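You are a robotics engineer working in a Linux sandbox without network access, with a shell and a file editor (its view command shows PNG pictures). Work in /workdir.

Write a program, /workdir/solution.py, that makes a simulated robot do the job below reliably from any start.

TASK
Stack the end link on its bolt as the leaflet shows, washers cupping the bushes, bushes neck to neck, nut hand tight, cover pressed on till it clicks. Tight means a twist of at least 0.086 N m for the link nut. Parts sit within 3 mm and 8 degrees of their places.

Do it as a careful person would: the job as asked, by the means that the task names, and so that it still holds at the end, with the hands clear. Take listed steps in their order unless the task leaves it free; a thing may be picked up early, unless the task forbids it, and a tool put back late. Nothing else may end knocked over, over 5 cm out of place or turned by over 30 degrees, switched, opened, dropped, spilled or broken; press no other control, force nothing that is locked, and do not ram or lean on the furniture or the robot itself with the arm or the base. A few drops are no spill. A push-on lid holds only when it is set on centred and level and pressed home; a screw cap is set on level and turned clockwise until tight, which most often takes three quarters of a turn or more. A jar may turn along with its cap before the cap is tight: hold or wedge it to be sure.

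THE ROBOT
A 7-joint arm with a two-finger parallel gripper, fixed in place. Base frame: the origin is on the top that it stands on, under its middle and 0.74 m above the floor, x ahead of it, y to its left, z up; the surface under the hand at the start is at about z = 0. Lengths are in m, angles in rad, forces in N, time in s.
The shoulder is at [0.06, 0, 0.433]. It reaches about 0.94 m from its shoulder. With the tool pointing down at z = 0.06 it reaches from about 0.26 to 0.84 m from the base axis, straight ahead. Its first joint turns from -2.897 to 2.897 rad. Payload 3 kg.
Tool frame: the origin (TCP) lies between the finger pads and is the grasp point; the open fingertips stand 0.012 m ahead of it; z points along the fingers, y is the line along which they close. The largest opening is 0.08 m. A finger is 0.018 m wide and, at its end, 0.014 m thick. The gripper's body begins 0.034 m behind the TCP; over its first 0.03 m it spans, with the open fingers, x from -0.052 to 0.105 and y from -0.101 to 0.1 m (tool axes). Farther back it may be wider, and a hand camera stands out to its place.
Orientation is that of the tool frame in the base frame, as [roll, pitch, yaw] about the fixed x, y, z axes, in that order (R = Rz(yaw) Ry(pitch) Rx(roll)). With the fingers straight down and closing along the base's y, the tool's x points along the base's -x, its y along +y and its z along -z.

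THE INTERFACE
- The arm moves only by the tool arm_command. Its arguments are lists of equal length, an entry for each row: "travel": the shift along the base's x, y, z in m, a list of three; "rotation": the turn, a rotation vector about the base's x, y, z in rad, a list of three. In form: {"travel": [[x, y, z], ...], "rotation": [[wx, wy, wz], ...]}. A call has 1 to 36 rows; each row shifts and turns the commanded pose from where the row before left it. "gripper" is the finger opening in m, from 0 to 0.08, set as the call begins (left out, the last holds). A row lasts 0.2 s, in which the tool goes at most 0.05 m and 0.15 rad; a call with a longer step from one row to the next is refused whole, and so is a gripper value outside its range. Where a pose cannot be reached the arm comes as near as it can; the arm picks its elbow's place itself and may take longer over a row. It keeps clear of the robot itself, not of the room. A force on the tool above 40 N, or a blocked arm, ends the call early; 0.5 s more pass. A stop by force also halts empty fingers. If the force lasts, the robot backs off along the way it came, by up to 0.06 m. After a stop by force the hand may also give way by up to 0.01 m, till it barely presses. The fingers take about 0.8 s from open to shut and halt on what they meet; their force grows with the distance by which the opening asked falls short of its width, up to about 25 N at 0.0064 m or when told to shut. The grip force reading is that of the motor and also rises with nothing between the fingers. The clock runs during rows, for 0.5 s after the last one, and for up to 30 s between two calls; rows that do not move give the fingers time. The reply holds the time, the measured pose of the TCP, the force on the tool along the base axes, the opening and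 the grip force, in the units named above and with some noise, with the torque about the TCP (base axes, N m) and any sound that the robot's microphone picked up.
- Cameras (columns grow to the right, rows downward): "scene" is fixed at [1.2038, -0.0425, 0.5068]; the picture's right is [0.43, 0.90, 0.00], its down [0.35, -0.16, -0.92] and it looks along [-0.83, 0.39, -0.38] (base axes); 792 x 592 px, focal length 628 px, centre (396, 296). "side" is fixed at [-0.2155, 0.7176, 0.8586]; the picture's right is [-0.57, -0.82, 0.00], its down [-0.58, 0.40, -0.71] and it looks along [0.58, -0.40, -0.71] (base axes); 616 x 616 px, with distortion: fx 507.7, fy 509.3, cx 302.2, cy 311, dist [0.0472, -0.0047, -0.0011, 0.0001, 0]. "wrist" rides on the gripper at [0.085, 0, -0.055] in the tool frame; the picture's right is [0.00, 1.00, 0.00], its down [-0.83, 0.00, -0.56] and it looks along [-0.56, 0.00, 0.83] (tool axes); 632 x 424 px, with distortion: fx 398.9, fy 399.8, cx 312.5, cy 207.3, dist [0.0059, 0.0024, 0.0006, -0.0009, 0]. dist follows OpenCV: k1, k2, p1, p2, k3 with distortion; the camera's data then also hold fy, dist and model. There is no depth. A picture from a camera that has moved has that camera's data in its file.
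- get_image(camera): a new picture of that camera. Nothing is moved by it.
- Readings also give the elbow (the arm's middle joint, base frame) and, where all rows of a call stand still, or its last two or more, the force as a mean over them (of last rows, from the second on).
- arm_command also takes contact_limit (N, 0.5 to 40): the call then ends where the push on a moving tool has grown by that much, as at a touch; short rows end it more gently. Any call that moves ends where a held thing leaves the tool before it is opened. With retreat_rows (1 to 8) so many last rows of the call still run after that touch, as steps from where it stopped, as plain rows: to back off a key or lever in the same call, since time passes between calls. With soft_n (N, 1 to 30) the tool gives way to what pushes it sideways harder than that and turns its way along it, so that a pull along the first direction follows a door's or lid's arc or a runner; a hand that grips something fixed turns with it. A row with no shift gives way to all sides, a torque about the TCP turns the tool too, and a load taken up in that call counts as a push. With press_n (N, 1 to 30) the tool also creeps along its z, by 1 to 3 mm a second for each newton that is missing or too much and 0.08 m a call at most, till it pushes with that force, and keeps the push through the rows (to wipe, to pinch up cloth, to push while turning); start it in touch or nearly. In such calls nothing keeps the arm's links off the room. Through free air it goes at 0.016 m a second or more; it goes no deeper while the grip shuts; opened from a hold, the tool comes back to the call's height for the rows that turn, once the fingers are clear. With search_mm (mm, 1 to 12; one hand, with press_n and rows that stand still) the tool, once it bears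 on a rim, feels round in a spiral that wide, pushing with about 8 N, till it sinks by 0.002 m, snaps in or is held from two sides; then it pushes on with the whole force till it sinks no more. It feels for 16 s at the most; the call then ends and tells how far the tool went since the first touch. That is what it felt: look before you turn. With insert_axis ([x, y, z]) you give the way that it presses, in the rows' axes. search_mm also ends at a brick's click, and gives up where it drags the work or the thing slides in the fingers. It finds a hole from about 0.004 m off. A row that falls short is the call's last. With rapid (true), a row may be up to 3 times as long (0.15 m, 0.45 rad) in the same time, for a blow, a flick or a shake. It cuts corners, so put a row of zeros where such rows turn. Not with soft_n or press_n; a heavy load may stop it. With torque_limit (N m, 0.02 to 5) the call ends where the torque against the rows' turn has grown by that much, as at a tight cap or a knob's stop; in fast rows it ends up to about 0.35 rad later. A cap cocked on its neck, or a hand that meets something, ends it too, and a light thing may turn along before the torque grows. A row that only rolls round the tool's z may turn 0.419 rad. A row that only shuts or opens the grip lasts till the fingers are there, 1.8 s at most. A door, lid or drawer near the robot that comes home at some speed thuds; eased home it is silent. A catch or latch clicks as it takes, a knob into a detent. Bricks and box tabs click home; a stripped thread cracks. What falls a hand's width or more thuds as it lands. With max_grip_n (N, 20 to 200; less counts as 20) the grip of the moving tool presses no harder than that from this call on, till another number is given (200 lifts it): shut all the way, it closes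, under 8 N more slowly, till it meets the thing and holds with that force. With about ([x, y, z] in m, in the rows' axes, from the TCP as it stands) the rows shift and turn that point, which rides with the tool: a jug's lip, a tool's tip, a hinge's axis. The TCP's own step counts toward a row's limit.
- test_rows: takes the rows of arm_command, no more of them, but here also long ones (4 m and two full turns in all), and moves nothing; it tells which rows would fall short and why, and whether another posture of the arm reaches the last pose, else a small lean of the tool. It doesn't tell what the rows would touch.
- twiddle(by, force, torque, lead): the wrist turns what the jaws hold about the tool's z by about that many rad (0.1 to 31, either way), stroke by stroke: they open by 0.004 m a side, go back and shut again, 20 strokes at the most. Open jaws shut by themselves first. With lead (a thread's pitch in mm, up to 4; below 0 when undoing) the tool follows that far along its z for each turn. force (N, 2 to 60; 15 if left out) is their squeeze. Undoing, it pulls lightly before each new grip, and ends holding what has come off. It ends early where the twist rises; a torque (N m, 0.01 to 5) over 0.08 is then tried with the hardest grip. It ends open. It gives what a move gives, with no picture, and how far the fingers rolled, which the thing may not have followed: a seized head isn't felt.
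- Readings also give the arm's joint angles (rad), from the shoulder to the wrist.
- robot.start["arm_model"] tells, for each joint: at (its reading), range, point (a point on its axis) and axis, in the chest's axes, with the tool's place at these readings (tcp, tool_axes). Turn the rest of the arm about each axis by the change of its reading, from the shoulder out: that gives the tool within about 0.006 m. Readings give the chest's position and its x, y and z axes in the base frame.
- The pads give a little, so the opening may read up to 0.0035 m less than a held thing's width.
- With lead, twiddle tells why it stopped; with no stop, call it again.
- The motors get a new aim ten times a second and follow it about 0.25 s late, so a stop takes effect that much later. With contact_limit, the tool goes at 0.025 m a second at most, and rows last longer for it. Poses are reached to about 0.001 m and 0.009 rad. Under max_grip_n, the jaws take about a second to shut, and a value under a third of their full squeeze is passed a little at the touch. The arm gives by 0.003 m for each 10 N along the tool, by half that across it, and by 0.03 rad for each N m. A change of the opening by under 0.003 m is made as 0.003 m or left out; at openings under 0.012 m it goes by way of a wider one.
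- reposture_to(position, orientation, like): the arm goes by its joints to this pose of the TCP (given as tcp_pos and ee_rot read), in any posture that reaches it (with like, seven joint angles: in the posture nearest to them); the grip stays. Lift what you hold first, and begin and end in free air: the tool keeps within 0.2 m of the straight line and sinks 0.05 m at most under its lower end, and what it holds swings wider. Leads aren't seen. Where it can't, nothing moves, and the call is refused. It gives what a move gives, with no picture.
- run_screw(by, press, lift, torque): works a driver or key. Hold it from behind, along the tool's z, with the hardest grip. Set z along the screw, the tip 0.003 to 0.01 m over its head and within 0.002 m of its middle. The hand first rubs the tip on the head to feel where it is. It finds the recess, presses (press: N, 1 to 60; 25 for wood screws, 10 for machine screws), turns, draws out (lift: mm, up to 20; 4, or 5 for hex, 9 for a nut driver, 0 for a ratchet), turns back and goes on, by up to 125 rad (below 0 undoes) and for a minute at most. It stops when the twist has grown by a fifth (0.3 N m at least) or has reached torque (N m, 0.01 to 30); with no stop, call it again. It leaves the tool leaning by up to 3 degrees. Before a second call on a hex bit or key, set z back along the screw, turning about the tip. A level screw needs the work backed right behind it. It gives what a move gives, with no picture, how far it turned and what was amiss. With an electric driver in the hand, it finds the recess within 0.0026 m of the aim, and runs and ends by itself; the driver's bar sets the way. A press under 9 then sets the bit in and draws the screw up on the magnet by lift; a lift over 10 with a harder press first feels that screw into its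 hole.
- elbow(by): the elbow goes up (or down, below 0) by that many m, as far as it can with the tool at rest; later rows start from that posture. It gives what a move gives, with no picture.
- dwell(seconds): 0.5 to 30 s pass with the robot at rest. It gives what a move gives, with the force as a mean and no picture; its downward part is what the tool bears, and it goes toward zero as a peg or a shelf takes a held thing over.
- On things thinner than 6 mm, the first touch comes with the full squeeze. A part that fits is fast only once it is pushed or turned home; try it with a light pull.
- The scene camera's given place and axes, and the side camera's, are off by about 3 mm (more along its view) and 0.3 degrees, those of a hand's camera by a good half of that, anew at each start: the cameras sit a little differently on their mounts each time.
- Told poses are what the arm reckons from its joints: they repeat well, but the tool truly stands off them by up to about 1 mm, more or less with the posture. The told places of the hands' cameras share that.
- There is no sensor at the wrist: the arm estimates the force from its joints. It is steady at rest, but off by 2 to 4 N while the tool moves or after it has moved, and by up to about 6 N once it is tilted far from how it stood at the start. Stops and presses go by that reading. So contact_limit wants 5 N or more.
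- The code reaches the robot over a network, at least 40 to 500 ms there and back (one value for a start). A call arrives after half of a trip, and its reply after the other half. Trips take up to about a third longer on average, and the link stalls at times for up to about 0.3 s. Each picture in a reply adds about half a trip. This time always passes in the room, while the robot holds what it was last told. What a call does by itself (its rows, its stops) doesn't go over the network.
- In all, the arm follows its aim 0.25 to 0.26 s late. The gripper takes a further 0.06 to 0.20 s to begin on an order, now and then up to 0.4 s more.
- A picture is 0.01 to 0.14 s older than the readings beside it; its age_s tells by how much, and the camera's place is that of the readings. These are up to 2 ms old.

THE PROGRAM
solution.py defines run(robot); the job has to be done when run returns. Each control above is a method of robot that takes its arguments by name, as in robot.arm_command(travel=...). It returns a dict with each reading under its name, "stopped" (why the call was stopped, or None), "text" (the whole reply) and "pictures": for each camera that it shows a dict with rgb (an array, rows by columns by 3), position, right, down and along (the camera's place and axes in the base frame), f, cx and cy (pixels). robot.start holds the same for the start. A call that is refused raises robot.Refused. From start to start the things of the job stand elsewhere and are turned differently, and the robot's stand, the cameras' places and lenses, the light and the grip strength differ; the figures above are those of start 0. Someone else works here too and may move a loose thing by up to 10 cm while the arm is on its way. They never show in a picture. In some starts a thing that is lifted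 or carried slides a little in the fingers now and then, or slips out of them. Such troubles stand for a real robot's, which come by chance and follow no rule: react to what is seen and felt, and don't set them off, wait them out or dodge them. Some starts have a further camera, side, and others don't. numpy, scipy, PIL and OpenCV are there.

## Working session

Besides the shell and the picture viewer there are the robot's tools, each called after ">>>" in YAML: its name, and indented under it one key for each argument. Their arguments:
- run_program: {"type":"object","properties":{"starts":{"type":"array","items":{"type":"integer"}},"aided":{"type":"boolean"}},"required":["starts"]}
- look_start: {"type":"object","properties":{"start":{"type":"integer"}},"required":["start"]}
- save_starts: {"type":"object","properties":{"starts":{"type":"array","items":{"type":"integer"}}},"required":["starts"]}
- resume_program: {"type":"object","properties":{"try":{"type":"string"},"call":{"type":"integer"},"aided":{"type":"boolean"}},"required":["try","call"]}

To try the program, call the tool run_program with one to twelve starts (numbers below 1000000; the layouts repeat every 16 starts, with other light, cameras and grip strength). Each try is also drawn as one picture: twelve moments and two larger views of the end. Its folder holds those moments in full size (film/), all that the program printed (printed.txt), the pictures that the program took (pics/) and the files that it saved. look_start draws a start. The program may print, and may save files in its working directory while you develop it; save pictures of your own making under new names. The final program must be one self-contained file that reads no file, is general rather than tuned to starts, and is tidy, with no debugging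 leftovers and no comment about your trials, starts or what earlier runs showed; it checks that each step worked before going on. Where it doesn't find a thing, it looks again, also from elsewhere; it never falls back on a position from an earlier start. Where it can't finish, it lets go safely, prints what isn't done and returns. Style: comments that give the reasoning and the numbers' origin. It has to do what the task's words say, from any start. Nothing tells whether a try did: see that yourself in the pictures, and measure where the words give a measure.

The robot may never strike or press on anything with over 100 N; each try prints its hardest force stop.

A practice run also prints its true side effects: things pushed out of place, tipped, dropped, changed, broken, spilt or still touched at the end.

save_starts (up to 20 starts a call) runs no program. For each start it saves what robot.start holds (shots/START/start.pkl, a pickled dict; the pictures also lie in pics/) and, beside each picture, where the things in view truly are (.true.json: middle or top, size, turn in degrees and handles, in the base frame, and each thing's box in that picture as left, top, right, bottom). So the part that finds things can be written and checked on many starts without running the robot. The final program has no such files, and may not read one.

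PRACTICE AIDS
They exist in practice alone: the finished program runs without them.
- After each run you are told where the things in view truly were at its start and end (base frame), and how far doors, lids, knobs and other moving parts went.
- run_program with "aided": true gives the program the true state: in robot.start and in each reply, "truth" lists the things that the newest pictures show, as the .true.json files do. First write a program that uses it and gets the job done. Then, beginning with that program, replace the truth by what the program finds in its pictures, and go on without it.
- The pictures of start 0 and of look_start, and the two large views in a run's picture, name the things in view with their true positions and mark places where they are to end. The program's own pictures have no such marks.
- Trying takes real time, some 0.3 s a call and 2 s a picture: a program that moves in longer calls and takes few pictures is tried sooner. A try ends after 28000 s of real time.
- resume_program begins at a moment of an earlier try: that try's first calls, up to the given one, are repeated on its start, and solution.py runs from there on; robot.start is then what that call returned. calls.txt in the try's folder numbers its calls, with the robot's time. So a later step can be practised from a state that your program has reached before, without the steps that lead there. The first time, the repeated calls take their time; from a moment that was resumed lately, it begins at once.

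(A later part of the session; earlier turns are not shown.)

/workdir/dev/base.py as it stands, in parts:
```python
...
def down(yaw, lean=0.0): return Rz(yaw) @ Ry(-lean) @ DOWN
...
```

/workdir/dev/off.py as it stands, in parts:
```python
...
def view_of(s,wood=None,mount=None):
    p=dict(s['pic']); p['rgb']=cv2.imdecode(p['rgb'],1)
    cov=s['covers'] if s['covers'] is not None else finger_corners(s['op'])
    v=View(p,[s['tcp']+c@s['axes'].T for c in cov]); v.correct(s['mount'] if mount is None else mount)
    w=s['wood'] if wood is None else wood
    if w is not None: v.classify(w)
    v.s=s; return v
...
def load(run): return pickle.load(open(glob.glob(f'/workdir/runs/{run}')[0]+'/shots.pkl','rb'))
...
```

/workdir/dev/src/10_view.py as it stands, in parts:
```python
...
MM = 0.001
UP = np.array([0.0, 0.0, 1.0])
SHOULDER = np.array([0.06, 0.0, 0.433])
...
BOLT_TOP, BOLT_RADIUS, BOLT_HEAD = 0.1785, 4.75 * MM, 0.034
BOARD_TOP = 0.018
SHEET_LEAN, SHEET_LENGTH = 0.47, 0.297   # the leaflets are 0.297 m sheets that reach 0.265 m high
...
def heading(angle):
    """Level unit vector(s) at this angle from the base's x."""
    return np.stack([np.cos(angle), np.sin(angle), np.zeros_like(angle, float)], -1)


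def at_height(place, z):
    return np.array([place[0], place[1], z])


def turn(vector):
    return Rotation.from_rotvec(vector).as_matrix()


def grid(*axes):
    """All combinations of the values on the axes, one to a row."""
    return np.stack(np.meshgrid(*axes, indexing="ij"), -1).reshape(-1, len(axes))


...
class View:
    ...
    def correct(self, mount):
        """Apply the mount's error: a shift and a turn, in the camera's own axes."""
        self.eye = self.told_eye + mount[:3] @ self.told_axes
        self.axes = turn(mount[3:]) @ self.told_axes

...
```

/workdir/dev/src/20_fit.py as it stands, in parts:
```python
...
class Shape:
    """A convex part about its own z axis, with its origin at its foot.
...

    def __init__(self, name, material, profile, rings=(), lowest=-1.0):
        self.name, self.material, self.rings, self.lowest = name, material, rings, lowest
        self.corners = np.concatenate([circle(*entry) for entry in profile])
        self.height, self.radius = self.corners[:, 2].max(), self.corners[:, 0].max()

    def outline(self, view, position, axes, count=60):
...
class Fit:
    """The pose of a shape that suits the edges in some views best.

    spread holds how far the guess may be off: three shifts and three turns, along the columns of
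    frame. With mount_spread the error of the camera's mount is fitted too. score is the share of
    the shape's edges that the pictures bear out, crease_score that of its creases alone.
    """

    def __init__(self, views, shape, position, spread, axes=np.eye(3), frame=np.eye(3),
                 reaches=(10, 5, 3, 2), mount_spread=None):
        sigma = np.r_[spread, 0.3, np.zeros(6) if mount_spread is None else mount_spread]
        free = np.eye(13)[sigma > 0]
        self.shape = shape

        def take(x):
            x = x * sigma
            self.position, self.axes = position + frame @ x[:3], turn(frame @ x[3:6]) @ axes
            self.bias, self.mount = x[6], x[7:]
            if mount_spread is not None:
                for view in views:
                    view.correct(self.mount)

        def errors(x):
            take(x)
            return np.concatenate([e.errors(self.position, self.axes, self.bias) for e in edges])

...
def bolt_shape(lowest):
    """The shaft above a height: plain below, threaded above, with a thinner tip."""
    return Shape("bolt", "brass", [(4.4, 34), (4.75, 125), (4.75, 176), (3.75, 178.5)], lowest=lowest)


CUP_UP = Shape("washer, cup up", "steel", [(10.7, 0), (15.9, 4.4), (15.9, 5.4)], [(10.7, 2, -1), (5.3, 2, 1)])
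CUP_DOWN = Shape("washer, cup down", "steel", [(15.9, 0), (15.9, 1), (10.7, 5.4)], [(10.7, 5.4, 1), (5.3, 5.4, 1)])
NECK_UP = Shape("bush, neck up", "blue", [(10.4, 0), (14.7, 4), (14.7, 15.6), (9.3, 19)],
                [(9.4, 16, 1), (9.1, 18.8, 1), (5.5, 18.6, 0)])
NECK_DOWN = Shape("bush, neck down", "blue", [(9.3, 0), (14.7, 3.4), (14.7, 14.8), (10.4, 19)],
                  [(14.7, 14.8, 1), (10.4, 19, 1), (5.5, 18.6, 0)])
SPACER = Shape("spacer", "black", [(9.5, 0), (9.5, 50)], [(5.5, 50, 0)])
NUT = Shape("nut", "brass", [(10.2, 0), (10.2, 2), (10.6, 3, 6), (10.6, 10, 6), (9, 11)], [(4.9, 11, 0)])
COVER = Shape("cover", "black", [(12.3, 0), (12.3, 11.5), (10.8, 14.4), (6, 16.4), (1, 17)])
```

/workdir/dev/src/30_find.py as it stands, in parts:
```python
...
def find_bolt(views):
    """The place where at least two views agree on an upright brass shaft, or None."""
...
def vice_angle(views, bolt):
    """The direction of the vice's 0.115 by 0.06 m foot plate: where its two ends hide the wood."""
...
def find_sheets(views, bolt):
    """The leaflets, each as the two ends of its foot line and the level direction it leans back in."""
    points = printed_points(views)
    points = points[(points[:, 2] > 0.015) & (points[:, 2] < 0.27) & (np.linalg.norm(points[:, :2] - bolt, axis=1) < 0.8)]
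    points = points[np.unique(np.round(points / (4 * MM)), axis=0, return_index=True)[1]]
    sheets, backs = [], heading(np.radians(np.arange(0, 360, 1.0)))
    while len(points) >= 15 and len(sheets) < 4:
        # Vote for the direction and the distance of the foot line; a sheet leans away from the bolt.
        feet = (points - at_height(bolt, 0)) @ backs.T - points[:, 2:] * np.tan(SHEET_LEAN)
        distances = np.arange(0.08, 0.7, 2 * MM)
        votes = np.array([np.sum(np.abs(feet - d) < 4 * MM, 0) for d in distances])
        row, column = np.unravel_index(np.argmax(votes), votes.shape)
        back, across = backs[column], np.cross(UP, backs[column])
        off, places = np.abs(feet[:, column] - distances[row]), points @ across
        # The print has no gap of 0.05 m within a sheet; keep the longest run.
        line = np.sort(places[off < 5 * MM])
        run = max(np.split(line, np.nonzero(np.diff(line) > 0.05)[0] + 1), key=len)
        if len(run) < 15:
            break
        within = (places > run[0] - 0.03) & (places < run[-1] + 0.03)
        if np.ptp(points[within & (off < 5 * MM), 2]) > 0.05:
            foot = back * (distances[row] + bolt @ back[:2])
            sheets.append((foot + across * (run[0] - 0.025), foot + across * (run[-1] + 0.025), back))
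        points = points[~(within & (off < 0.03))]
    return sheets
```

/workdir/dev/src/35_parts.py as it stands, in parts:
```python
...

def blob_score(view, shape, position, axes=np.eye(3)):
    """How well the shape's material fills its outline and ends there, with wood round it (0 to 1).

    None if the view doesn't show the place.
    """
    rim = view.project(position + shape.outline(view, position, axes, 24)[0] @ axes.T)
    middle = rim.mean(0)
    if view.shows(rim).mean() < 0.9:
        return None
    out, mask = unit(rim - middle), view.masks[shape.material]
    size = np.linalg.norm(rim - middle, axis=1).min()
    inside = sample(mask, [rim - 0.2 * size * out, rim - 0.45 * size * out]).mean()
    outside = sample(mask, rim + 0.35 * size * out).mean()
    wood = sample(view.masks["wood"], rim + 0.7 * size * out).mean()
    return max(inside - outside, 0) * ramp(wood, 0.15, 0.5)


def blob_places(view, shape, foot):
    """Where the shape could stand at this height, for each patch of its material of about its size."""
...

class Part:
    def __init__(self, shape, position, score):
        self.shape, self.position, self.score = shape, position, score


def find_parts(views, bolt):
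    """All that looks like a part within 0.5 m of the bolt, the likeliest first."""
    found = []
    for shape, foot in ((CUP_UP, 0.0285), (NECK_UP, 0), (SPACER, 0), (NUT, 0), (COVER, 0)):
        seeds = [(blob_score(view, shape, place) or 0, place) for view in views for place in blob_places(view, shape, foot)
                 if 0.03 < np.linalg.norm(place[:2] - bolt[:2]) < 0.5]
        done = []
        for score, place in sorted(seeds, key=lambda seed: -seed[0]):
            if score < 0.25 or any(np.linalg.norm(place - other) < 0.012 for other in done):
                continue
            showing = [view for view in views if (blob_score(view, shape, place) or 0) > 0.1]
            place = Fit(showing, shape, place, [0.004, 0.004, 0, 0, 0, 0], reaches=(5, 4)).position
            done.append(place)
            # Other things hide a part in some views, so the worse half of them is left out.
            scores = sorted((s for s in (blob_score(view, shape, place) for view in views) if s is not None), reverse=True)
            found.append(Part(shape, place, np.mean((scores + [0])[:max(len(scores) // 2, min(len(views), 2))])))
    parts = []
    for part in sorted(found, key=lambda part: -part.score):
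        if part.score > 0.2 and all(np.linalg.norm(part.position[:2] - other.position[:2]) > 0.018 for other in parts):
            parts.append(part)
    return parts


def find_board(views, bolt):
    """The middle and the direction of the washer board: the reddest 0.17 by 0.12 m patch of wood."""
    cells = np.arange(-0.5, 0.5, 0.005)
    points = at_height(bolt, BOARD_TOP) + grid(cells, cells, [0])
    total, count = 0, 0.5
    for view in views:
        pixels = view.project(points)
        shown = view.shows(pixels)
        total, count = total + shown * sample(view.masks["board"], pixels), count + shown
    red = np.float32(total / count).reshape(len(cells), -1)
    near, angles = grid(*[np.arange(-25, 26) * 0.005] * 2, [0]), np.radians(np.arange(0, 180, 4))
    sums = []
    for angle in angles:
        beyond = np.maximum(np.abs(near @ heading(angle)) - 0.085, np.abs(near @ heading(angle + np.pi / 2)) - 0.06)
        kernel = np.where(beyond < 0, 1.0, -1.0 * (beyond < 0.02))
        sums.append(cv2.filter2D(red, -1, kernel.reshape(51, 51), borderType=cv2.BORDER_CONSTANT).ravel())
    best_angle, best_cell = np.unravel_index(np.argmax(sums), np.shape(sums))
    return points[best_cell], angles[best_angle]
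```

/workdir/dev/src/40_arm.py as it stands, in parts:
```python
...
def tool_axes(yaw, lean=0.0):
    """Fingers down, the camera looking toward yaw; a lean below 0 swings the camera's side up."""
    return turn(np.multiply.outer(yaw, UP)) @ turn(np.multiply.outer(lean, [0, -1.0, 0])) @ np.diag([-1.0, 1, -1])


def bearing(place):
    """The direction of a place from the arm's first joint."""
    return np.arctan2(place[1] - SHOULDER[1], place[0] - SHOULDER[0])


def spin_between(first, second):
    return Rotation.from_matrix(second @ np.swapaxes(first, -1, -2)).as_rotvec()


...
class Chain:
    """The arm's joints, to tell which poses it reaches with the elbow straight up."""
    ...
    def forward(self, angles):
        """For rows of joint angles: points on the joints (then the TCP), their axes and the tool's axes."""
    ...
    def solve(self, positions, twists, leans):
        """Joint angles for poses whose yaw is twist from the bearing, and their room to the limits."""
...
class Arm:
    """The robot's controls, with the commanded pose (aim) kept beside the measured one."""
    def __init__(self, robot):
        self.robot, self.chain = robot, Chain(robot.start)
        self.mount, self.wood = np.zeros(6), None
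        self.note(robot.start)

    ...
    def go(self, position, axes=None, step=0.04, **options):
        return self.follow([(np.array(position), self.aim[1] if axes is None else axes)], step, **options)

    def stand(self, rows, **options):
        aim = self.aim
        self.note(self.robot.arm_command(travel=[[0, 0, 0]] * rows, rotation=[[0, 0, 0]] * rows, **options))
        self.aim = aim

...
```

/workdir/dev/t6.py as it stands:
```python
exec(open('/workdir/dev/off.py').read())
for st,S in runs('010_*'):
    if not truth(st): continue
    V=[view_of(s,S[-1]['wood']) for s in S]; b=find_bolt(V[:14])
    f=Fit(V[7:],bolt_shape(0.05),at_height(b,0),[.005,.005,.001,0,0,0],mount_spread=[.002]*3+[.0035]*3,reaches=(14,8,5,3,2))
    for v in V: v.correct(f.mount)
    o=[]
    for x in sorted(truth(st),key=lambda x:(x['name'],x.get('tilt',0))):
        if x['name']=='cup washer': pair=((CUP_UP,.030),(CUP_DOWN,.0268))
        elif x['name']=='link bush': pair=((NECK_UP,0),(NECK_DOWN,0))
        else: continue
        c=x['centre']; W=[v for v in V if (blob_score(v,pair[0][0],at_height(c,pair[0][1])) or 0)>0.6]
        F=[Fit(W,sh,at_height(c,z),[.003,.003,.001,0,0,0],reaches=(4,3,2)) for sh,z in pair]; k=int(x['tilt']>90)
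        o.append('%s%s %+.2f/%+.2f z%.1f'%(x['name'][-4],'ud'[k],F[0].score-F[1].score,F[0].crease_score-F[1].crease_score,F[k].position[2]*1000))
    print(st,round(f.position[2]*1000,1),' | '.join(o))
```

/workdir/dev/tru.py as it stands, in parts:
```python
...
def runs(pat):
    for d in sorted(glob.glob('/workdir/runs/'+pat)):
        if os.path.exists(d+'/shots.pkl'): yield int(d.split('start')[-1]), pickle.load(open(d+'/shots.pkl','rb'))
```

```bash
cd /workdir; sed -i 's/or 0)>0.6\]/or 0)>0.3]\n        if not W: o.append("none"+str(c)); continue/' dev/t6.py; python3 dev/t6.py
```

```text
32 0.1 su +0.09/+0.33 z28.5 | su +0.11/+0.44 z28.8 | sd -0.10/-0.30 z25.3 | sd -0.13/-0.55 z26.2 | bu +0.02/+0.05 z-1.4 | bu +0.04/+0.08 z-1.6 | bd -0.08/-0.15 z-1.9 | bd -0.07/-0.17 z-1.5
34 -0.2 su +0.37/+0.17 z29.9 | su +0.38/+0.25 z29.2 | sd -0.18/-0.30 z26.4 | sd -0.41/-0.50 z26.1 | bu +0.01/+0.01 z-1.5 | bu +0.02/+0.04 z-0.9 | bd -0.06/-0.16 z-0.4 | bd -0.06/-0.14 z-0.5
35 0.2 su +0.11/+0.44 z27.9 | su +0.26/+0.29 z28.7 | sd -0.40/-0.29 z23.8 | sd -0.37/-0.32 z25.4 | bu -0.00/+0.02 z-1.6 | bu +0.00/+0.02 z-2.1 | bd -0.07/-0.16 z-1.6 | bd -0.05/-0.12 z-1.8
36 -0.1 su +0.10/+0.38 z28.7 | su +0.10/+0.40 z28.4 | none[0.838, 0.267, 0.029] | sd -0.57/-0.37 z25.4 | bu +0.01/+0.02 z-1.6 | bu +0.02/+0.06 z-2.3 | bd -0.06/-0.14 z-0.7 | bd -0.05/-0.13 z-1.1
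37 -0.8 su +0.14/+0.38 z29.2 | su +0.13/+0.51 z29.3 | sd -0.11/-0.30 z26.4 | sd -0.45/-0.45 z26.1 | bu -0.01/-0.03 z-1.3 | bu -0.02/-0.03 z-0.4 | bd -0.06/-0.16 z-0.2 | bd -0.06/-0.14 z-0.2
39 -0.3 su +0.10/+0.38 z29.1 | su +0.08/+0.32 z28.4 | none[0.663, 0.231, 0.029] | sd -0.37/-0.11 z25.8 | bu -0.01/-0.01 z-1.3 | bu -0.01/-0.02 z-1.9 | bd -0.05/-0.12 z-1.8 | bd -0.03/-0.07 z-1.3
40 0.0 su +0.18/+0.45 z30.1 | su +0.34/+0.39 z30.0 | none[0.718, -0.313, 0.029] | sd -0.11/-0.27 z26.1 | bu +0.02/+0.04 z-1.2 | bu -0.03/-0.07 z-0.8 | bd -0.08/-0.17 z-0.1 | bd -0.06/-0.17 z-0.5
41 -0.0 su +0.32/+0.06 z30.7 | su +0.36/+0.41 z30.4 | sd -0.14/-0.60 z27.0 | sd -0.11/-0.54 z27.2 | bu -0.02/-0.04 z-0.4 | bu -0.01/+0.01 z-0.5 | bd -0.09/-0.20 z-0.1 | bd -0.07/-0.19 z0.1
42 0.4 su +0.08/+0.34 z27.9 | su +0.08/+0.27 z28.3 | sd -0.38/-0.26 z24.9 | sd -0.27/-0.10 z25.2 | bu +0.04/+0.08 z-3.1 | bu -0.01/-0.01 z-2.4 | bd -0.06/-0.13 z-2.8 | bd -0.04/-0.08 z-2.5
43 0.2 su +0.17/+0.46 z29.7 | su +0.49/+0.36 z28.3 | none[0.732, 0.306, 0.029] | sd -0.27/-0.73 z25.7 | bu -0.00/+0.01 z-2.8 | bu -0.02/-0.02 z-3.1 | bd -0.07/-0.14 z-2.7 | bd -0.05/-0.13 z-1.9
45 -0.3 su +0.10/+0.49 z28.8 | su +0.07/+0.34 z26.5 | none[0.071, 0.382, 0.029] | sd -0.37/+0.00 z26.1 | bu -0.01/+0.00 z-2.7 | bu +0.02/+0.03 z-2.1 | bd -0.04/-0.10 z-2.5 | bd -0.03/-0.10 z-2.4
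```

```bash
cd /workdir; grep -h -i -A3 "short" runs/00[2-8]*/printed.txt | cut -c1-420 | head -12; grep -h "heard\|strokes" runs/007*/printed.txt | cut -c1-600 | head -8; grep -n test_rows dev/e*.py | head -3
```

```text
{'stopped': None, 'text': 'would fall short: row 1 (row 1: the arm is stretched; short by 0.059 m and 0.0 rad; no clear posture reaches the last pose from here)', 'would fall short': 'row 1 (row 1: the arm is stretched; short by 0.059 m and 0.0 rad; no clear posture reaches the last pose from here)', 'truth': [{'name': 'cup washer', 'centre': [0.214, 0.247, 0.033], 'size': [0.032, 0.032, 0.006], 'yaw': -14.0, 'tilt':
--
-0.7 would fall short: row 2 (row 2: joint 4 at its end (1 is at the shoulder); short by 0.136 m and 0.0 rad; no clear posture reaches the last pose from here; it does with the tool turned by [-0.209, 0.175, 0.0] rad about the base axes)
0.0 would fall short: row 2 (row 2: joint 4 at its end (1 is at the shoulder); short by 0.135 m and 0.0 rad; another posture of the arm reaches the last pose)
0.8 would fall short: row 2 (row 2: joint 4 at its end (1 is at the shoulder); short by 0.135 m and 0.0 rad; no clear posture reaches the last pose from here; it does with the tool turned by [-0.192, 0.175, 0.0] rad about the base axes)
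1.6 would fall short: row 2 (row 2: joint 4 at its end (1 is at the shoulder); short by 0.135 m and 0.0 rad; another posture of the arm reaches the last pose)
2.4 would fall short: row 2 (row 2: joint 4 at its end (1 is at the shoulder); short by 0.135 m and 0.0 rad; no clear posture reaches the last pose from here; it does with the tool turned by [-0.017, 0.262, 0.0] rad about the base axes)
3.2 would fall short: row 2 (row 2: the arm would meet the robot's body; short by 0.215 m and 0.0 rad; another posture of the arm reaches the last pose)
3.9 would fall short: row 2 (row 2: the arm would meet the robot's body; short by 0.215 m and 0.0 rad; another posture of the arm reaches the last pose)
   | time: 332.0 | tcp_pos: [0.45, 0.2897, 0.1898] | ft_force: [0.7, -0.3, 1.5] | mean force: [0.73, -0.28, 1.46] | torque: [0.0, 0.13, -0.03] | opening: 0.03 | grip_force: 0.1 | joint angles: [1.014, 0.298, -0.342, 2.438, 0.232, 0.433, -0.073] | fingers rolled: 6.301 | strokes: 4
   | time: 397.1 | tcp_pos: [0.45, 0.2905, 0.1859] | ft_force: [0.4, -2.5, 1.0] | mean force: [0.34, -2.39, 0.83] | torque: [0.27, 0.14, -0.03] | opening: 0.0309 | grip_force: 0.1 | joint angles: [1.503, 0.433, -0.785, 2.403, 0.661, 0.515, 2.072] | fingers rolled: 18.151 | strokes: 7
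   | time: 467.2 | tcp_pos: [0.4496, 0.2898, 0.1834] | ft_force: [-0.7, 0.3, 3.2] | mean force: [-0.71, 0.32, 3.24] | torque: [0.05, -0.01, -0.03] | opening: 0.0306 | grip_force: 0.1 | joint angles: [0.901, 0.305, -0.237, 2.435, 0.187, 0.421, 0.187] | fingers rolled: 14.416 | strokes: 7 | stopped: the twist at the wrist rose to the torque asked for
   | time: 506.1 | tcp_pos: [0.4499, 0.2898, 0.1845] | ft_force: [-0.2, -2.1, 2.6] | mean force: [-0.16, -2.09, 2.57] | torque: [0.13, -0.01, 0.06] | opening: 0.0288 | grip_force: 0.0 | joint angles: [0.559, 0.295, 0.073, 2.438, -0.044, 0.414, -2.445] | fingers rolled: 3.159 | strokes: 5 | stopped: the twist at the wrist rose to the torque asked for
dev/e1.py:17:    print(robot.test_rows(travel=[[0.35,0,-0.29]], rotation=[[0,0,0]]))
dev/e5.py:15:        print(yaw,robot.test_rows(travel=[[0,0,0],[0,0,-0.216]],rotation=[list(map(float,w)),[0,0,0]])['text'])
```

```bash
cd /workdir; grep -h "^-\?[0-9]\.[0-9] " runs/00[2-8]*/printed.txt | grep -v "fall short: row" | cut -c1-200 | head -5
```

```text
(no output)
```

```bash
cd /workdir; cat > dev/t7.py <<'E'
exec(open('/workdir/dev/off.py').read())
for st,S in list(runs('010_*'))[:5]:
    A=np.array([np.r_[(s['pic']['position']-s['tcp'])@s['axes'],spin_between(np.array([[0,1,0],[-.83,0,-.56],[-.56,0,.83]]),np.array([s['pic'][k] for k in('right','down','along')])@s['axes'])] for s in S])*1000
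    print(st,A.mean(0).round(1),A.std(0).round(2))
E
python3 dev/t7.py
```

```text
32 [ 85.2  -0.1 -55.2   3.7   0.2  -0.4] [1.13 0.97 0.44 1.25 1.04 0.98]
34 [ 85.   -0.  -55.1   4.1  -0.1  -0.4] [1.06 0.88 0.35 1.18 1.12 0.92]
35 [ 85.2   0.  -55.2   3.7  -0.3   0.7] [0.88 0.67 0.28 0.77 0.72 0.84]
36 [ 85.   -0.  -55.1   3.5  -0.7   1.2] [0.78 0.83 0.22 1.2  1.12 1.11]
37 [ 85.    0.1 -55.2   3.9   0.8  -1. ] [0.84 0.88 0.22 0.75 1.11 1.81]
```

```bash
cd /workdir; cat > dev/t7.py <<'E'
exec(open('/workdir/dev/off.py').read())
S=load('010_start32')
for i,s in enumerate(S):
    print(i,(s['tcp']*1000).round(1),((s['pic']['position']-s['tcp']-s['axes']@[.085,0,-.055])*1000).round(1))
E
python3 dev/t7.py
```

```text
0 [301.1 319.6 388.2] [-1.  -1.1  0.2]
1 [301.6 319.5 388.1] [-1.1 -1.1 -0.2]
2 [301.6 319.6 387.9] [-1.2 -1.4  0.1]
3 [301.6 319.4 388.5] [-1.2 -1.3  0.3]
4 [301.6 319.3 388.3] [-1.  -1.5  0.4]
5 [301.6 319.2 388.2] [-0.8 -1.1  0.1]
6 [301.7 319.3 388. ] [-0.8 -1.2  0.2]
7 [446.8 290.1 329.8] [-1.  -1.1  0.4]
8 [446.7 290.1 329.8] [-0.8 -1.1 -0. ]
9 [446.7 290.1 329.7] [-0.8 -1.2  0.2]
10 [446.7 289.8 330.6] [-0.7 -1.  -0.4]
11 [446.8 290.2 329.7] [-1.1 -0.9  0.3]
12 [446.8 290.2 329.5] [-1.  -1.3  0.4]
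13 [446.8 290.2 329.4] [-1.1 -1.2  0.4]
14 [446.4 290.1 225.1] [-1.  -0.9  0.5]
15 [445.9 290.5 224.6] [-0.9 -1.3  0.5]
16 [446.3 290.5 224.6] [-0.6 -1.3  0.2]
17 [446.8 290.7 224.7] [-1.  -1.2  0.3]
18 [446.7 290.4 299.8] [-0.9 -0.9  0.6]
19 [446.4 290.1 224.4] [-0.9 -1.2  0.1]
20 [446.8 290.2 300.1] [-1.1 -1.3  0. ]
21 [446.7 291.  225.3] [-1.1 -1.6 -0.1]
22 [446.2 290.7 300.3] [-1.  -1.3 -0. ]
23 [446.9 290.7 224.7] [-0.8 -1.3 -0. ]
```

```bash
cd /workdir; cat > dev/t7.py <<'E'
exec(open('/workdir/dev/off.py').read())
for st,S in runs('010_*'):
    A=np.concatenate([np.c_[np.eye(3),s['axes']] for s in S]); y=np.concatenate([s['pic']['position']-s['tcp'] for s in S])
    x=np.linalg.lstsq(A,y,rcond=None)[0]
    N=Rotation.from_matrix([[0,1,0],[-.83,0,-.56],[-.56,0,.83]]).as_matrix()
    y2=np.concatenate([spin_between(s['axes']@N.T,np.array([s['pic'][k] for k in('right','down','along')]).T) for s in S]); x2=np.linalg.lstsq(A,y2,rcond=None)[0]
    print(st,(x*1000).round(1),((A@x-y).reshape(-1,3).std(0)*1000).round(2),(x2*1000).round(1),((A@x2-y2).reshape(-1,3).std(0)*1000).round(2))
E
python3 dev/t7.py
```

```text
32 [ -1.   -1.2   0.4  85.1  -0.  -54.8] [0.13 0.15 0.24] [ 0.6 -0.9  0.  -0.1 -3.6  0.5] [0.69 0.95 1.09]
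34 [  1.4   0.3  -0.   85.1  -0.  -55.1] [0.18 0.15 0.19] [-0.2 -0.8  0.2 -0.4 -4.   0.4] [0.72 0.82 1.25]
35 [ -0.9   0.6   0.1  85.1  -0.  -55. ] [0.18 0.15 0.16] [-0.6  0.4 -0.2  0.2 -3.7 -1. ] [0.58 0.5  0.85]
36 [  0.9  -0.6   0.2  85.1   0.  -54.9] [0.19 0.22 0.21] [-0.7  1.   2.3 -0.  -3.6  0.8] [0.56 0.68 1.18]
37 [  0.2   1.2   0.4  85.   -0.  -54.9] [0.19 0.18 0.13] [-0.3 -0.2 -1.1  0.2 -3.9  0.2] [0.61 0.74 1.98]
39 [ -1.3  -0.7   0.4  85.1   0.1 -54.9] [0.24 0.2  0.2 ] [ 0.6 -0.4 -2.3  0.1 -3.5 -0.2] [0.86 0.86 1.46]
40 [ -0.4   1.4   0.1  85.1  -0.1 -55.1] [0.24 0.14 0.24] [-0.7  0.6 -0.9 -0.3 -3.8  0.8] [1.   0.75 1.53]
41 [ -1.5  -0.3   0.7  85.1  -0.  -54.5] [0.19 0.15 0.17] [ 0.7 -1.   2.3 -0.2 -3.7  1.3] [0.57 0.76 1.42]
42 [  0.4  -1.1   0.3  85.   -0.  -54.8] [0.2  0.18 0.18] [-0.3  0.   1.2 -0.2 -3.7  0. ] [0.65 0.55 0.72]
43 [ -0.8   0.6  -0.   85.   -0.  -55.1] [0.19 0.21 0.16] [ 0.7  0.9 -0.6  0.1 -3.6 -0.7] [0.55 0.51 1.42]
45 [  1.    0.7   0.6  85.    0.  -54.6] [0.23 0.19 0.16] [-0.2  0.  -1.3 -0.1 -3.7 -0.8] [0.82 0.53 1.49]
47 [  0.6  -1.3   0.7  85.    0.1 -54.4] [0.21 0.17 0.16] [-1.1  0.4  0.7  0.1 -3.7  0.2] [0.91 0.53 1.23]
```

```bash
cd /workdir; cat > dev/t7.py <<'E'
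exec(open('/workdir/dev/off.py').read())
for st,S in runs('010_*'):
    V=[view_of(s,S[-1]['wood']) for s in S]; b=find_bolt(V[:14]); o=[]
    A=np.concatenate([np.c_[np.eye(3),s['axes']] for s in S]); y=np.concatenate([s['pic']['position']-s['tcp'] for s in S])
    x=np.linalg.lstsq(A,y,rcond=None)[0]; M=V[0].told_axes@S[0]['axes']
    for mode in 'AB':
        for v,s in zip(V,S):
            if mode=='A': v.told_eye=v.told_eye-x[:3]
            else: v.told_eye=s['tcp']+s['axes']@x[3:]; v.told_axes=M@s['axes'].T
        f=Fit(V[7:],bolt_shape(0.05),at_height(b,0),[.005,.005,.003,0,0,0],mount_spread=[.002]*3+[.0035]*3,reaches=(14,8,5,3,2))
        r=np.array([Fit([v],bolt_shape(0.12),f.position,[.001,.001,0,0,0,0],reaches=(4,2)).position-f.position for v in V[14:]])
        o.append('%s %.3f z%.1f %s rms %.2f'%(mode,f.score,f.position[2]*1000,(f.mount*1000).round(1),1000*np.sqrt((r**2).sum(1).mean())))
    print(st,*o)
E
python3 dev/t7.py
```

```text
32 A 0.680 z-0.2 [-0.3  0.5  1.2  0.7 -0.7 -3.3] rms 0.21 B 0.671 z-0.6 [-0.4  0.3  1.5  0.7 -0.6 -3.5] rms 0.27
34 A 0.708 z-0.2 [-0.6  0.1  0.8 -1.9  0.2 -0.9] rms 0.14 B 0.667 z0.1 [-0.6  0.5  0.4 -3.5  1.  -3. ] rms 0.21
35 A 0.702 z0.1 [ 1.5  1.   0.4 -0.6 -0.4 -0.7] rms 0.15 B 0.679 z-0.2 [ 1.5  0.6  0.2  0.3 -0.7 -1. ] rms 0.20
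36 A 0.664 z-0.4 [ 0.7  0.8  0.3 -2.2 -1.9  5.2] rms 0.16 B 0.660 z-0.4 [ 0.8  0.6 -0.  -1.6 -1.2  0.9] rms 0.29
37 A 0.661 z-1.5 [ 0.9 -0.3 -0.4 -1.  -2.  -2.7] rms 0.18 B 0.601 z-1.0 [ 0.4  0.2 -0.6 -1.6 -4.  -2.1] rms 0.28
39 A 0.650 z-0.8 [0.8 1.7 1.  1.4 0.6 2.2] rms 0.26 B 0.631 z-0.7 [0.5 2.1 1.3 1.2 1.7 4.5] rms 0.22
40 A 0.684 z-0.1 [ 0.3 -0.9 -1.1 -1.9  0.9 -3.2] rms 0.20 B 0.629 z0.5 [-0.1 -0.9 -1.2 -2.6 -0.5 -0.4] rms 0.47
41 A 0.682 z-0.7 [-0.6 -1.7  2.4 -1.2 -5.  -1.1] rms 0.25 B 0.697 z-0.6 [-0.3 -1.3  2.3 -2.4 -0.9 -5.8] rms 0.11
42 A 0.720 z0.2 [ 0.3  0.5  0.1 -0.5 -0.   2.4] rms 0.23 B 0.705 z-0.1 [ 0.5 -0.1 -0.3  1.   0.7  2.5] rms 0.23
43 A 0.681 z0.3 [ 0.4  0.8  1.7  0.5 -3.3  1.3] rms 0.26 B 0.653 z0.4 [ 0.2  1.   2.1  0.5 -3.8  3. ] rms 0.22
45 A 0.660 z-0.9 [ 0.8  2.2  1.8  0.5  2.1 -1.1] rms 0.20 B 0.633 z-0.9 [ 0.7  2.1  2.   1.9  3.1 -0.1] rms 0.44
47 A 0.728 z-0.7 [ 0.4  0.9  1.6  0.9 -1.8  1.1] rms 0.15 B 0.707 z-1.0 [ 0.6  0.5  1.   2.8 -1.5  2.5] rms 0.23
```

```bash
cd /workdir
python3 - <<'E'
p='/workdir/dev/src/20_fit.py'; s=open(p).read()
s=s.replace('''    frame. With mount_spread''','''    frame and about pivot. With mount_spread''')
s=s.replace('''axes=np.eye(3), frame=np.eye(3),
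''','''axes=np.eye(3), frame=np.eye(3), pivot=None,
''')
s=s.replace('''        self.shape = shape

        def take(x):
            x = x * sigma
            self.position, self.axes = position + frame @ x[:3], turn(frame @ x[3:6]) @ axes
''','''        self.shape, pivot = shape, position if pivot is None else pivot

        def take(x):
            x = x * sigma
            rotation = turn(frame @ x[3:6])
            self.position, self.axes = pivot + frame @ x[:3] + rotation @ (position - pivot), rotation @ axes
''')
s=s.replace('''    """

    def __init__(self, name, material, profile, rings=(), lowest=-1.0):
        self.name, self.material, self.rings, self.lowest = name, material, rings, lowest
''','''    width is the opening that holding it reads, grip the TCP's height over its foot when held.
    """

    def __init__(self, name, material, profile, rings=(), width=0.0, grip=0.0, lowest=-1.0):
        self.name, self.material, self.rings, self.lowest = name, material, rings, lowest
        self.width, self.grip, self.ways = width, grip, (self,)
''')
i=s.index('CUP_UP = ')
s=s[:i]+'''CUP_UP = Shape("washer, cup up", "steel", [(10.7, 0), (15.9, 4.4), (15.9, 5.4)],
               [(10.7, 2, -1), (5.3, 2, 1)], width=0.0309, grip=0.004)
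CUP_DOWN = Shape("washer, cup down", "steel", [(15.9, 0), (15.9, 1), (10.7, 5.4)],
                 [(10.7, 5.4, 1), (5.3, 5.4, 1)], width=0.0309, grip=0.004)
NECK_UP = Shape("bush, neck up", "blue", [(10.4, 0), (14.7, 4), (14.7, 15.6), (9.3, 19)],
                [(9.4, 16, 1), (9.1, 18.8, 1), (5.5, 18.6, 0)], width=0.0294, grip=0.014)
NECK_DOWN = Shape("bush, neck down", "blue", [(9.3, 0), (14.7, 3.4), (14.7, 14.8), (10.4, 19)],
                  [(14.7, 14.8, 1), (10.4, 19, 1), (5.5, 18.6, 0)], width=0.0294, grip=0.014)
SPACER = Shape("spacer", "black", [(9.5, 0), (9.5, 50)], [(5.5, 50, 0)], width=0.0189, grip=0.04)
NUT = Shape("nut", "brass", [(10.2, 0), (10.2, 2), (10.6, 3, 6), (10.6, 10, 6), (9, 11)],
            [(4.9, 11, 0)], width=0.0189, grip=0.014)
COVER = Shape("cover", "black", [(12.3, 0), (12.3, 11.5), (10.8, 14.4), (6, 16.4), (1, 17)], width=0.0246, grip=0.015)
CUP_UP.ways = CUP_DOWN.ways = (CUP_UP, CUP_DOWN)
NECK_UP.ways = NECK_DOWN.ways = (NECK_UP, NECK_DOWN)

# The leaflet's order, each part with the height at which its foot comes to rest.
STACK = [(CUP_UP, 0.034), (NECK_UP, 0.036), (NECK_DOWN, 0.055), (CUP_DOWN, 0.0705), (SPACER, 0.076),
         (CUP_UP, 0.126), (NECK_UP, 0.128), (NECK_DOWN, 0.147), (CUP_DOWN, 0.1625), (NUT, 0.168), (COVER, 0.170)]
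'''
open(p,'w').write(s)

p='/workdir/dev/src/35_parts.py'; s=open(p).read()
a=s.index('class Part:'); b=s.index('def find_board')
s=s[:a]+'''class Part:
    """A loose part: its foot's place, its axes, how sure it is, and how sure which way up it lies."""

    def __init__(self, shape, position, score):
        self.shape, self.position, self.axes, self.score = shape, position, np.eye(3), score
        self.margin, self.out_of_reach = 0.0, []

    @property
    def floor(self):
        return BOARD_TOP if self.position[2] > 0.015 else 0.0

    def measure(self, views, spread, reaches):
        """Fit each way that the part may lie, keep the best, and return that fit's score."""
        fits = []
        for shape in self.shape.ways:
            foot = at_height(self.position, PEG_FOOT.get(shape, 0.0) if self.floor else 0.0)
            # A hexagon repeats after 60 degrees; three first guesses leave it 10 degrees off at most.
            angles, play = ((0, 0.35, 0.7), 0.2) if shape is NUT else ((0,), 0)
            tries = [Fit(views, shape, foot, [spread, spread, 1.5 * MM, 0, 0, play], turn(angle * UP), reaches=reaches)
                     for angle in angles]
            fits.append(max(tries, key=lambda fit: fit.score))
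        fits.sort(key=lambda fit: -fit.crease_score - fit.score)
        best = fits[0]
        self.shape, self.position, self.axes = best.shape, best.position, best.axes
        self.margin = best.crease_score + best.score - fits[-1].crease_score - fits[-1].score
        return best.score


def find_parts(views, bolt):
    """All that looks like a part within 0.5 m of the bolt, the likeliest first."""
    found = []
    for shape in (CUP_UP, CUP_DOWN, NECK_UP, SPACER, NUT, COVER):
        seeds = [(blob_score(view, shape, place) or 0, place) for view in views
                 for place in blob_places(view, shape, PEG_FOOT.get(shape, 0.0))
                 if 0.03 < np.linalg.norm(place[:2] - bolt[:2]) < 0.5]
        done = []
        for score, place in sorted(seeds, key=lambda seed: -seed[0]):
            if score < 0.3 or any(np.linalg.norm(place - other) < 0.012 for other in done):
                continue
            part = Part(shape, place, 0)
            part.measure([view for view in views if (blob_score(view, shape, place) or 0) > 0.1], 0.004, (8, 4, 3, 2))
            done += [place, part.position]
            # Other things hide a part in some views, so the worse half of them is left out.
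            scores = [blob_score(view, part.shape, part.position) for view in views]
            scores = sorted((score for score in scores if score is not None), reverse=True)
            part.score = np.mean((scores + [0])[:max(len(scores) // 2, min(len(views), 2))])
            found.append(part)
    parts = []
    for part in sorted(found, key=lambda part: -part.score):
        if part.score > 0.4 and all(np.linalg.norm(part.position[:2] - other.position[:2]) > 0.018 for other in parts):
            parts.append(part)
    return parts


'''+s[b:]
s=s.replace('''def blob_score(''','''PEG_FOOT = {CUP_UP: 0.030, CUP_DOWN: 0.0268}   # a washer's foot, as it sits on its peg


def blob_score(''',1)
open(p,'w').write(s)

p='/workdir/dev/src/30_find.py'; s=open(p).read()
s=s.replace('''    points = points[(points[:, 2] > 0.015) & (points[:, 2] < 0.27) & (np.linalg.norm(points[:, :2] - bolt, axis=1) < 0.8)]
''','''    distance = np.linalg.norm(points[:, :2] - bolt[:2], axis=1)
    points = points[(points[:, 2] > 0.015) & (points[:, 2] < 0.27) & (distance > 0.08) & (distance < 0.8)
                    & (np.linalg.norm(points[:, :2] - SHOULDER[:2], axis=1) > 0.2)]
''')
s=s.replace("bolt @ back[:2]","bolt @ back").replace("2]) > 0.05:","2]) > 0.03:")
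open(p,'w').write(s)

p='/workdir/dev/src/40_arm.py'; s=open(p).read()
s=s.replace("self.mount, self.wood = np.zeros(6), None","self.mount, self.camera_shift, self.wood = np.zeros(6), np.zeros(3), None")
s=s.replace('''        view.correct(self.mount)
''','''        view.hand = self.position, self.axes
        view.told_eye -= self.camera_shift
        view.correct(self.mount)
''')
s=s.replace('''    def stand(self''','''    def reaches(self, poses):
        shifts = [(end - start).tolist() for (start, _), (end, _) in zip([self.aim] + poses, poses)]
        spins = [spin_between(start, end).tolist() for (_, start), (_, end) in zip([self.aim] + poses, poses)]
        text = self.robot.test_rows(travel=shifts, rotation=spins)["text"]
        log("test", text[:200])  #D
        return "fall short: row" not in text

    def settle(self, position, axes=None):
        """Go to a pose near by, and trim away the millimetre that the joints' friction may leave."""
        axes = self.aim[1] if axes is None else axes
        self.go(position, axes, step=0.015)
        for _ in range(3):
            shift, spin = position - self.position, spin_between(self.axes, axes)
            if np.linalg.norm(shift * [1, 1, 0.5]) < 0.4 * MM and np.linalg.norm(spin) < 0.012:
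                break
            self.go(self.aim[0] + shift, turn(spin) @ self.aim[1], step=0.015)
        self.aim = position, axes

    def stand(self''')
open(p,'w').write(s)
E
cat > dev/src/50_plan.py <<'E'


# ---------------------------------------------------------------- planning a grasp

HUB = 0.36       # the hand turns at this height over the bolt; even 0.05 m lower it clears the leaflets
TRANSIT = 0.25   # the spacer, which hangs lowest, passes 0.03 m over the bolt
HOVER = 0.09     # the first close look is taken this far over the grasp
PLAY = 0.016     # the fingers come down this much wider than the part


def hand_boxes(opening):
    """The hand as boxes (two corners each) in the tool frame; y stands for both sides."""
    return np.array([
        [[-0.032, 0, -0.155], [0.032, 0.102, -0.034]],                                   # body
        [[-0.052, 0, -0.085], [-0.03, 0.018, -0.044]],                                   # box opposite the camera
        [[0.064, 0, -0.076], [0.106, 0.016, -0.034]],                                    # camera
        [[0.03, 0, -0.095], [0.075, 0.01, -0.055]],                                      # its strut
        [[-0.0105, opening / 2, -0.034], [0.0105, opening / 2 + 0.026, -0.008]],         # finger's root
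        [[-0.009, opening / 2, -0.008], [0.009, opening / 2 + 0.014, 0.012]]])           # finger's tip


class Bench:
    """What stands on the table, as it was last seen."""

    def __init__(self, views, bolt):
        self.bolt, self.stack_top = bolt, BOLT_HEAD
        self.vice_axes = turn(vice_angle(views, bolt) * UP)
        self.parts, self.sheets, self.board = [], [], None

    def balls(self, target):
        """All but the target as balls: rows of x, y, z and radius."""
        def span(half, step):
            return np.linspace(-half, half, int(2 * half / step) + 2)

        foot = at_height(self.bolt, 0)
        groups = [(foot + grid([0], [0], np.arange(0.04, BOLT_TOP, 0.004)), 0.005),
                  (foot + grid([0], [0], np.arange(0.03, self.stack_top - 0.004, 0.008)), 0.016),
                  (foot + grid(span(0.053, 0.008), span(0.025, 0.008), [0.004]) @ self.vice_axes.T, 0.006),
                  (foot + grid(span(0.025, 0.008), span(0.018, 0.008), [0.015, 0.026]) @ self.vice_axes.T, 0.006),
                  # The robot's own plate and base.
                  (grid(np.arange(-0.1, 0.135, 0.015), np.arange(-0.123, 0.21, 0.015), [0.087]), 0.014),
                  (grid([0.045], [0], np.arange(0.18, 0.44, 0.04)), 0.085)]
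        if not target.floor:
            middle, axes = at_height(self.board[0], 0), turn(self.board[1] * UP)
            groups += [(middle + grid(span(0.082, 0.01), span(0.057, 0.01), [0.011]) @ axes.T, 0.008),
                       (middle + grid([-0.045, 0.045], [-0.032, 0.032], [0.028]) @ axes.T, 0.01)]
        for start, end, back in self.sheets:
            slope = back * np.sin(SHEET_LEAN) + UP * np.cos(SHEET_LEAN)
            shares = grid(np.linspace(0, 1, int(np.linalg.norm(end - start) / 0.015) + 2), np.linspace(0, SHEET_LENGTH, 21))
            groups.append((start + shares[:, :1] * (end - start) + shares[:, 1:] * slope, 0.006))
        for part in self.parts:
            if part is not target:
                low = min(0.6 * part.shape.radius, part.shape.height / 2)
                groups.append((part.position + np.outer(np.linspace(low, part.shape.height - low, 5), part.axes[:, 2]),
                               part.shape.radius))
        return np.concatenate([np.c_[points, np.full(len(points), radius)] for points, radius in groups])


def clearance(chain, angles, positions, axes, balls, opening, floor):
    """For each pose, the least gap between the hand, wrist or forearm and the balls or the floor."""
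    near = np.linalg.norm(balls[:, :3] - np.unique(positions, axis=0)[:, None], axis=2).min(0) < 0.35
    balls, boxes = balls[near], hand_boxes(opening)
    local = (balls[:, :3] - positions[:, None]) @ axes
    local[..., 1] = np.abs(local[..., 1])
    gaps = np.min([np.linalg.norm(np.maximum(np.maximum(low - local, local - high), 0), axis=2) for low, high in boxes], 0)
    joints = chain.forward(angles)[0]
    flange, wrist = positions - 0.115 * axes[..., 2], positions - 0.215 * axes[..., 2]
    sight = (positions, positions + axes @ [0.085, 0, -0.055], 0.0)   # the camera has to see the grasp
    for start, end, radius in ((flange, wrist, 0.047), (wrist, joints[:, 4], 0.06), (joints[:, 4], joints[:, 3], 0.06), sight):
        reach, length = balls[:, :3] - start[:, None], (end - start)[:, None]
        share = np.clip(np.sum(reach * length, 2) / np.sum(length ** 2, 2), 0, 1)
        gaps = np.minimum(gaps, np.linalg.norm(reach - share[..., None] * length, axis=2) - radius)
    corners = np.concatenate([grid(*box.T) for box in boxes[:4]])
    height = positions[:, 2] + (axes[:, 2] @ corners.T).min(1) - floor
    return np.minimum((gaps - balls[:, 3]).min(1, initial=1.0), height)


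def grasp_point(part, leans):
    """Where the TCP takes the part: the fingertips, 0.012 m ahead and 0.018 m wide, stay 2 mm off the floor."""
    lowest = part.floor + 0.002 + 0.012 * np.cos(leans) + 0.009 * np.abs(np.sin(leans))
    return part.position * [1, 1, 0] + np.multiply.outer(np.maximum(part.position[2] + part.shape.grip, lowest), UP)


def arc(start, end, count):
    """Points from start to end, evenly spaced in bearing, distance from the first joint and height."""
    ends = np.array([(bearing(p), np.linalg.norm(p[:2] - SHOULDER[:2]), p[2]) for p in (start, end)])
    steps = np.linspace(*ends, count)
    return SHOULDER * [1, 1, 0] + steps[:, 1:2] * heading(steps[:, 0]) + steps[:, 2:] * UP


class Grasp:
    """A way to take a part: the hand's twist from the bearing, its lean, and the path from the bolt."""

    def __init__(self, part, twist, lean, path, gap):
        self.part, self.twist, self.lean, self.gap = part, twist, lean, gap
        self.path = [(point, tool_axes(bearing(point) + twist, lean)) for point in path]
        self.axes = self.path[-1][1]


def check_poses(chain, bench, part, points, twists, leans):
    """The joints' room and the clearance at each of these poses, with the fingers open for the part."""
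    twists, leans = np.broadcast_to(twists, len(points)), np.broadcast_to(leans, len(points))
    angles, room = chain.solve(points, twists, leans)
    axes = tool_axes(bearing(points.T) + twists, leans)
    return room, clearance(chain, angles, points, axes, bench.balls(part), part.shape.width + PLAY, part.floor)


def plan_grasp(chain, bench, part):
    """The grasp with the most clearance and the least lean that the arm reaches, or None."""
    twists = np.arange(-1.8, 3.46, 0.15)
    if part.shape is NUT:   # across two flats: the tool's x then points at a corner
        twists = (np.arctan2(part.axes[1, 0], part.axes[0, 0]) - bearing(part.position)) % (np.pi / 3)
        twists = twists + np.arange(-2, 4) * np.pi / 3
    twists, leans = grid(twists, np.arange(-7, 4) / 10).T
    points = grasp_point(part, leans)
    room, gap = check_poses(chain, bench, part, points, twists, leans)
    # 0.02 m of clearance is plenty. Only an upright hand can go on to screw the nut down.
    cost = (3 * (1 - np.minimum(gap, 0.02) / 0.02) ** 2 + np.abs(leans) + (leans != 0) * (1.5 if part.shape is NUT else 0.2)
            + 4 * np.maximum(0.2 - room, 0) + 0.05 * np.abs(twists - 0.8))
    for twist, lean in part.out_of_reach:
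        cost[(np.abs(twists - twist) < 0.4) & (np.abs(leans - lean) < 0.15)] = np.inf
    cost[(room < 0.04) | (gap < -0.002)] = np.inf
    distance = np.linalg.norm(part.position[:2] - SHOULDER[:2])
    for k in np.argsort(cost)[:min(np.isfinite(cost).sum(), 60)]:
        hover = points[k] + HOVER * UP
        # Very near and very far places can't be reached at transit height, so the hand comes down to them aslant.
        for limits in ((0, 1), (0.32, 0.76), (0.40, 0.70)):
            gate = at_height(SHOULDER, TRANSIT) + np.clip(distance, *limits) * heading(bearing(hover))
            path = np.r_[arc(at_height(bench.bolt, TRANSIT), gate, 8), np.linspace(gate, hover, 7)[1:]]
            checked = np.r_[path, np.linspace(hover, points[k], 4)[1:3]]
            path_room, path_gap = check_poses(chain, bench, part, checked, twists[k], leans[k])
            if path_room.min() > 0.03 and path_gap[:-3].min() > 0.01 and path_gap.min() > min(gap[k], 0.01) - 0.002:
                return Grasp(part, twists[k], leans[k], path, gap[k])
    return None
E
cat > dev/t8.py <<'E'
exec(open('/workdir/dev/off.py').read())
chain=Chain(pickle.load(open('/workdir/shots/0/start.pkl','rb')))
for st,S in runs('010_*'):
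    V=[view_of(s,S[-1]['wood']) for s in S]; b=find_bolt(V[:14])
    f=Fit(V[7:],bolt_shape(0.05),at_height(b,0),[.005,.005,.001,0,0,0],mount_spread=[.002]*3+[.0035]*3,reaches=(14,8,5,3,2))
    b=f.position
    for v in V: v.correct(f.mount)
    t=time.time(); B=Bench(V,b); B.parts=find_parts(V[:18],b); B.board=find_board(V[:18],b); B.sheets=find_sheets(V[:18],b); t1=time.time()-t; t=time.time()
    o=[]
    for p in B.parts:
        if p.score<0.62: continue
        g=plan_grasp(chain,B,p); o.append(p.shape.name[0]+p.shape.name[-1]+(' NONE%s'%p.position if g is None else ' %.1f/%.1f/%.0f'%(g.twist,g.lean,g.gap*1000)))
    print(st,len(B.sheets),len(B.parts),'%.0f %.0f'%(t1,time.time()-t),' | '.join(o))
    pickle.dump([(p.shape.name,p.position,p.axes,p.score) for p in B.parts],open(f'/tmp/parts{st}.pkl','wb'))
E
echo 'def log(*a): pass' >> dev/off.py; python3 dev/t8.py
```

```text
32 2 12 4 3 wp 0.1/0.0/18 | wp 0.7/0.0/20 | wn 0.7/0.0/19 | bp 0.4/0.1/6 | bp 1.2/0.2/12 | wn 0.7/0.0/20 | bn 0.7/0.2/17 | nt 0.7/0.0/47 | bn 0.7/0.0/48 | sr 0.7/0.0/31 | cr 2.8/0.0/5
34 2 12 4 2 bp -0.8/-0.3/13 | bn 3.4/0.0/20 | bn 1.0/0.0/21 | wp 1.2/0.0/24 | bn 0.6/0.0/20 | nt 1.0/0.0/21 | wp 0.9/0.0/19 | wn 1.0/0.0/22 | cr 1.3/0.3/5 | wn 1.0/0.0/20 | sr 0.7/0.0/21
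35 2 11 3 2 wp 0.1/0.0/19 | wp 1.5/0.0/21 | bn 0.4/0.0/14 | bn 0.9/-0.1/17 | wn -0.0/0.0/23 | wn -0.0/0.0/21 | bn 3.1/0.0/19 | nt -1.9/0.0/18 | sr 0.7/0.0/29 | bn 0.3/0.3/17 | cr -0.9/-0.3/9
36 2 13 4 2 bp 2.5/0.2/18 | bp 0.3/0.0/24 | bn 0.6/0.0/18 | wp 0.9/0.0/25 | bn 1.0/0.0/19 | wp 2.7/-0.4/9 | cr 1.3/0.0/21 | nt -0.7/0.0/22 | wn 0.7/0.0/21 | wn 2.5/-0.4/9 | sr 0.7/0.0/37
37 2 12 3 3 wp 0.7/0.0/21 | bn NONE[ 0.508  0.19  -0.   ] | bn 0.1/0.0/18 | wp 0.7/0.0/20 | bn 0.7/0.0/32 | nt NONE[ 0.657  0.466 -0.   ] | wn 0.7/0.0/20 | bn -0.5/0.0/31 | wn 0.7/0.0/22 | sr 0.6/0.0/21 | cr 2.5/0.0/5
39 2 12 3 3 wp 1.2/0.0/22 | bn 0.4/-0.1/32 | bn 1.2/0.0/28 | wp 1.0/0.0/20 | bn 1.2/-0.2/21 | bn 0.7/-0.2/26 | wn 1.0/0.0/19 | wn 1.2/0.0/23 | sr 0.7/0.0/24 | nt -0.5/-0.1/25 | cr 2.1/-0.1/1
40 3 11 3 2 wp 0.9/0.0/25 | bn 0.1/0.1/11 | bp NONE[ 0.337 -0.369 -0.001] | wp 0.7/0.0/20 | bn 0.7/-0.7/16 | nt NONE[ 0.277 -0.363 -0.001] | bn 0.7/0.0/48 | sr 1.3/-0.7/12 | wn 0.7/0.0/21 | cr 0.7/0.0/35 | wn 0.9/0.0/22
41 2 13 3 2 wp 0.7/0.0/23 | bn 3.0/0.3/16 | wp 0.3/0.0/22 | wn 0.1/0.0/21 | bp 1.0/0.0/18 | bn -0.5/0.2/8 | wn 0.4/0.0/21 | bn 0.7/0.0/27 | nt 0.3/0.2/11 | cr 2.7/0.2/6 | sr -0.6/0.0/19
42 2 12 3 2 wp 0.4/0.0/19 | bp 0.7/0.0/21 | bn 0.4/-0.2/19 | bp 0.7/0.0/26 | wp -0.0/-0.3/14 | nt 1.1/-0.3/5 | bn 0.7/0.0/48 | wn 0.7/0.0/20 | wn 0.1/0.0/19 | cr 3.1/-0.5/31 | sr -0.0/0.0/20
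43 2 12 3 2 wp 0.9/0.0/23 | bn 0.7/0.0/29 | wp 0.7/0.0/24 | bn -0.8/0.0/26 | bp 0.3/0.0/29 | bn 0.7/-0.2/19 | nt 1.1/0.0/26 | sr 1.0/0.0/23 | wn 0.7/0.0/21 | cr 0.9/0.3/6 | wn -1.1/0.0/22
45 2 12 3 2 bp 1.0/0.0/21 | bp 0.6/-0.1/17 | bn 3.1/0.2/4 | wp 0.6/0.0/21 | bn 0.7/0.0/26 | wp 2.5/0.0/24 | nt -0.5/0.0/13 | wn 2.7/0.0/15 | sr 0.7/0.0/16 | wn 0.3/0.0/24 | cr 2.8/0.2/7
47 2 12 3 2 wp 1.0/0.0/20 | wp 0.9/0.0/19 | bn 0.7/0.0/20 | bp -0.5/0.0/20 | bn 0.3/0.0/31 | bp -0.8/0.0/20 | nt 1.8/0.3/16 | wn 1.0/0.0/22 | sr 0.1/-0.1/17 | wn 1.0/0.0/21 | cr 1.3/0.2/7
```

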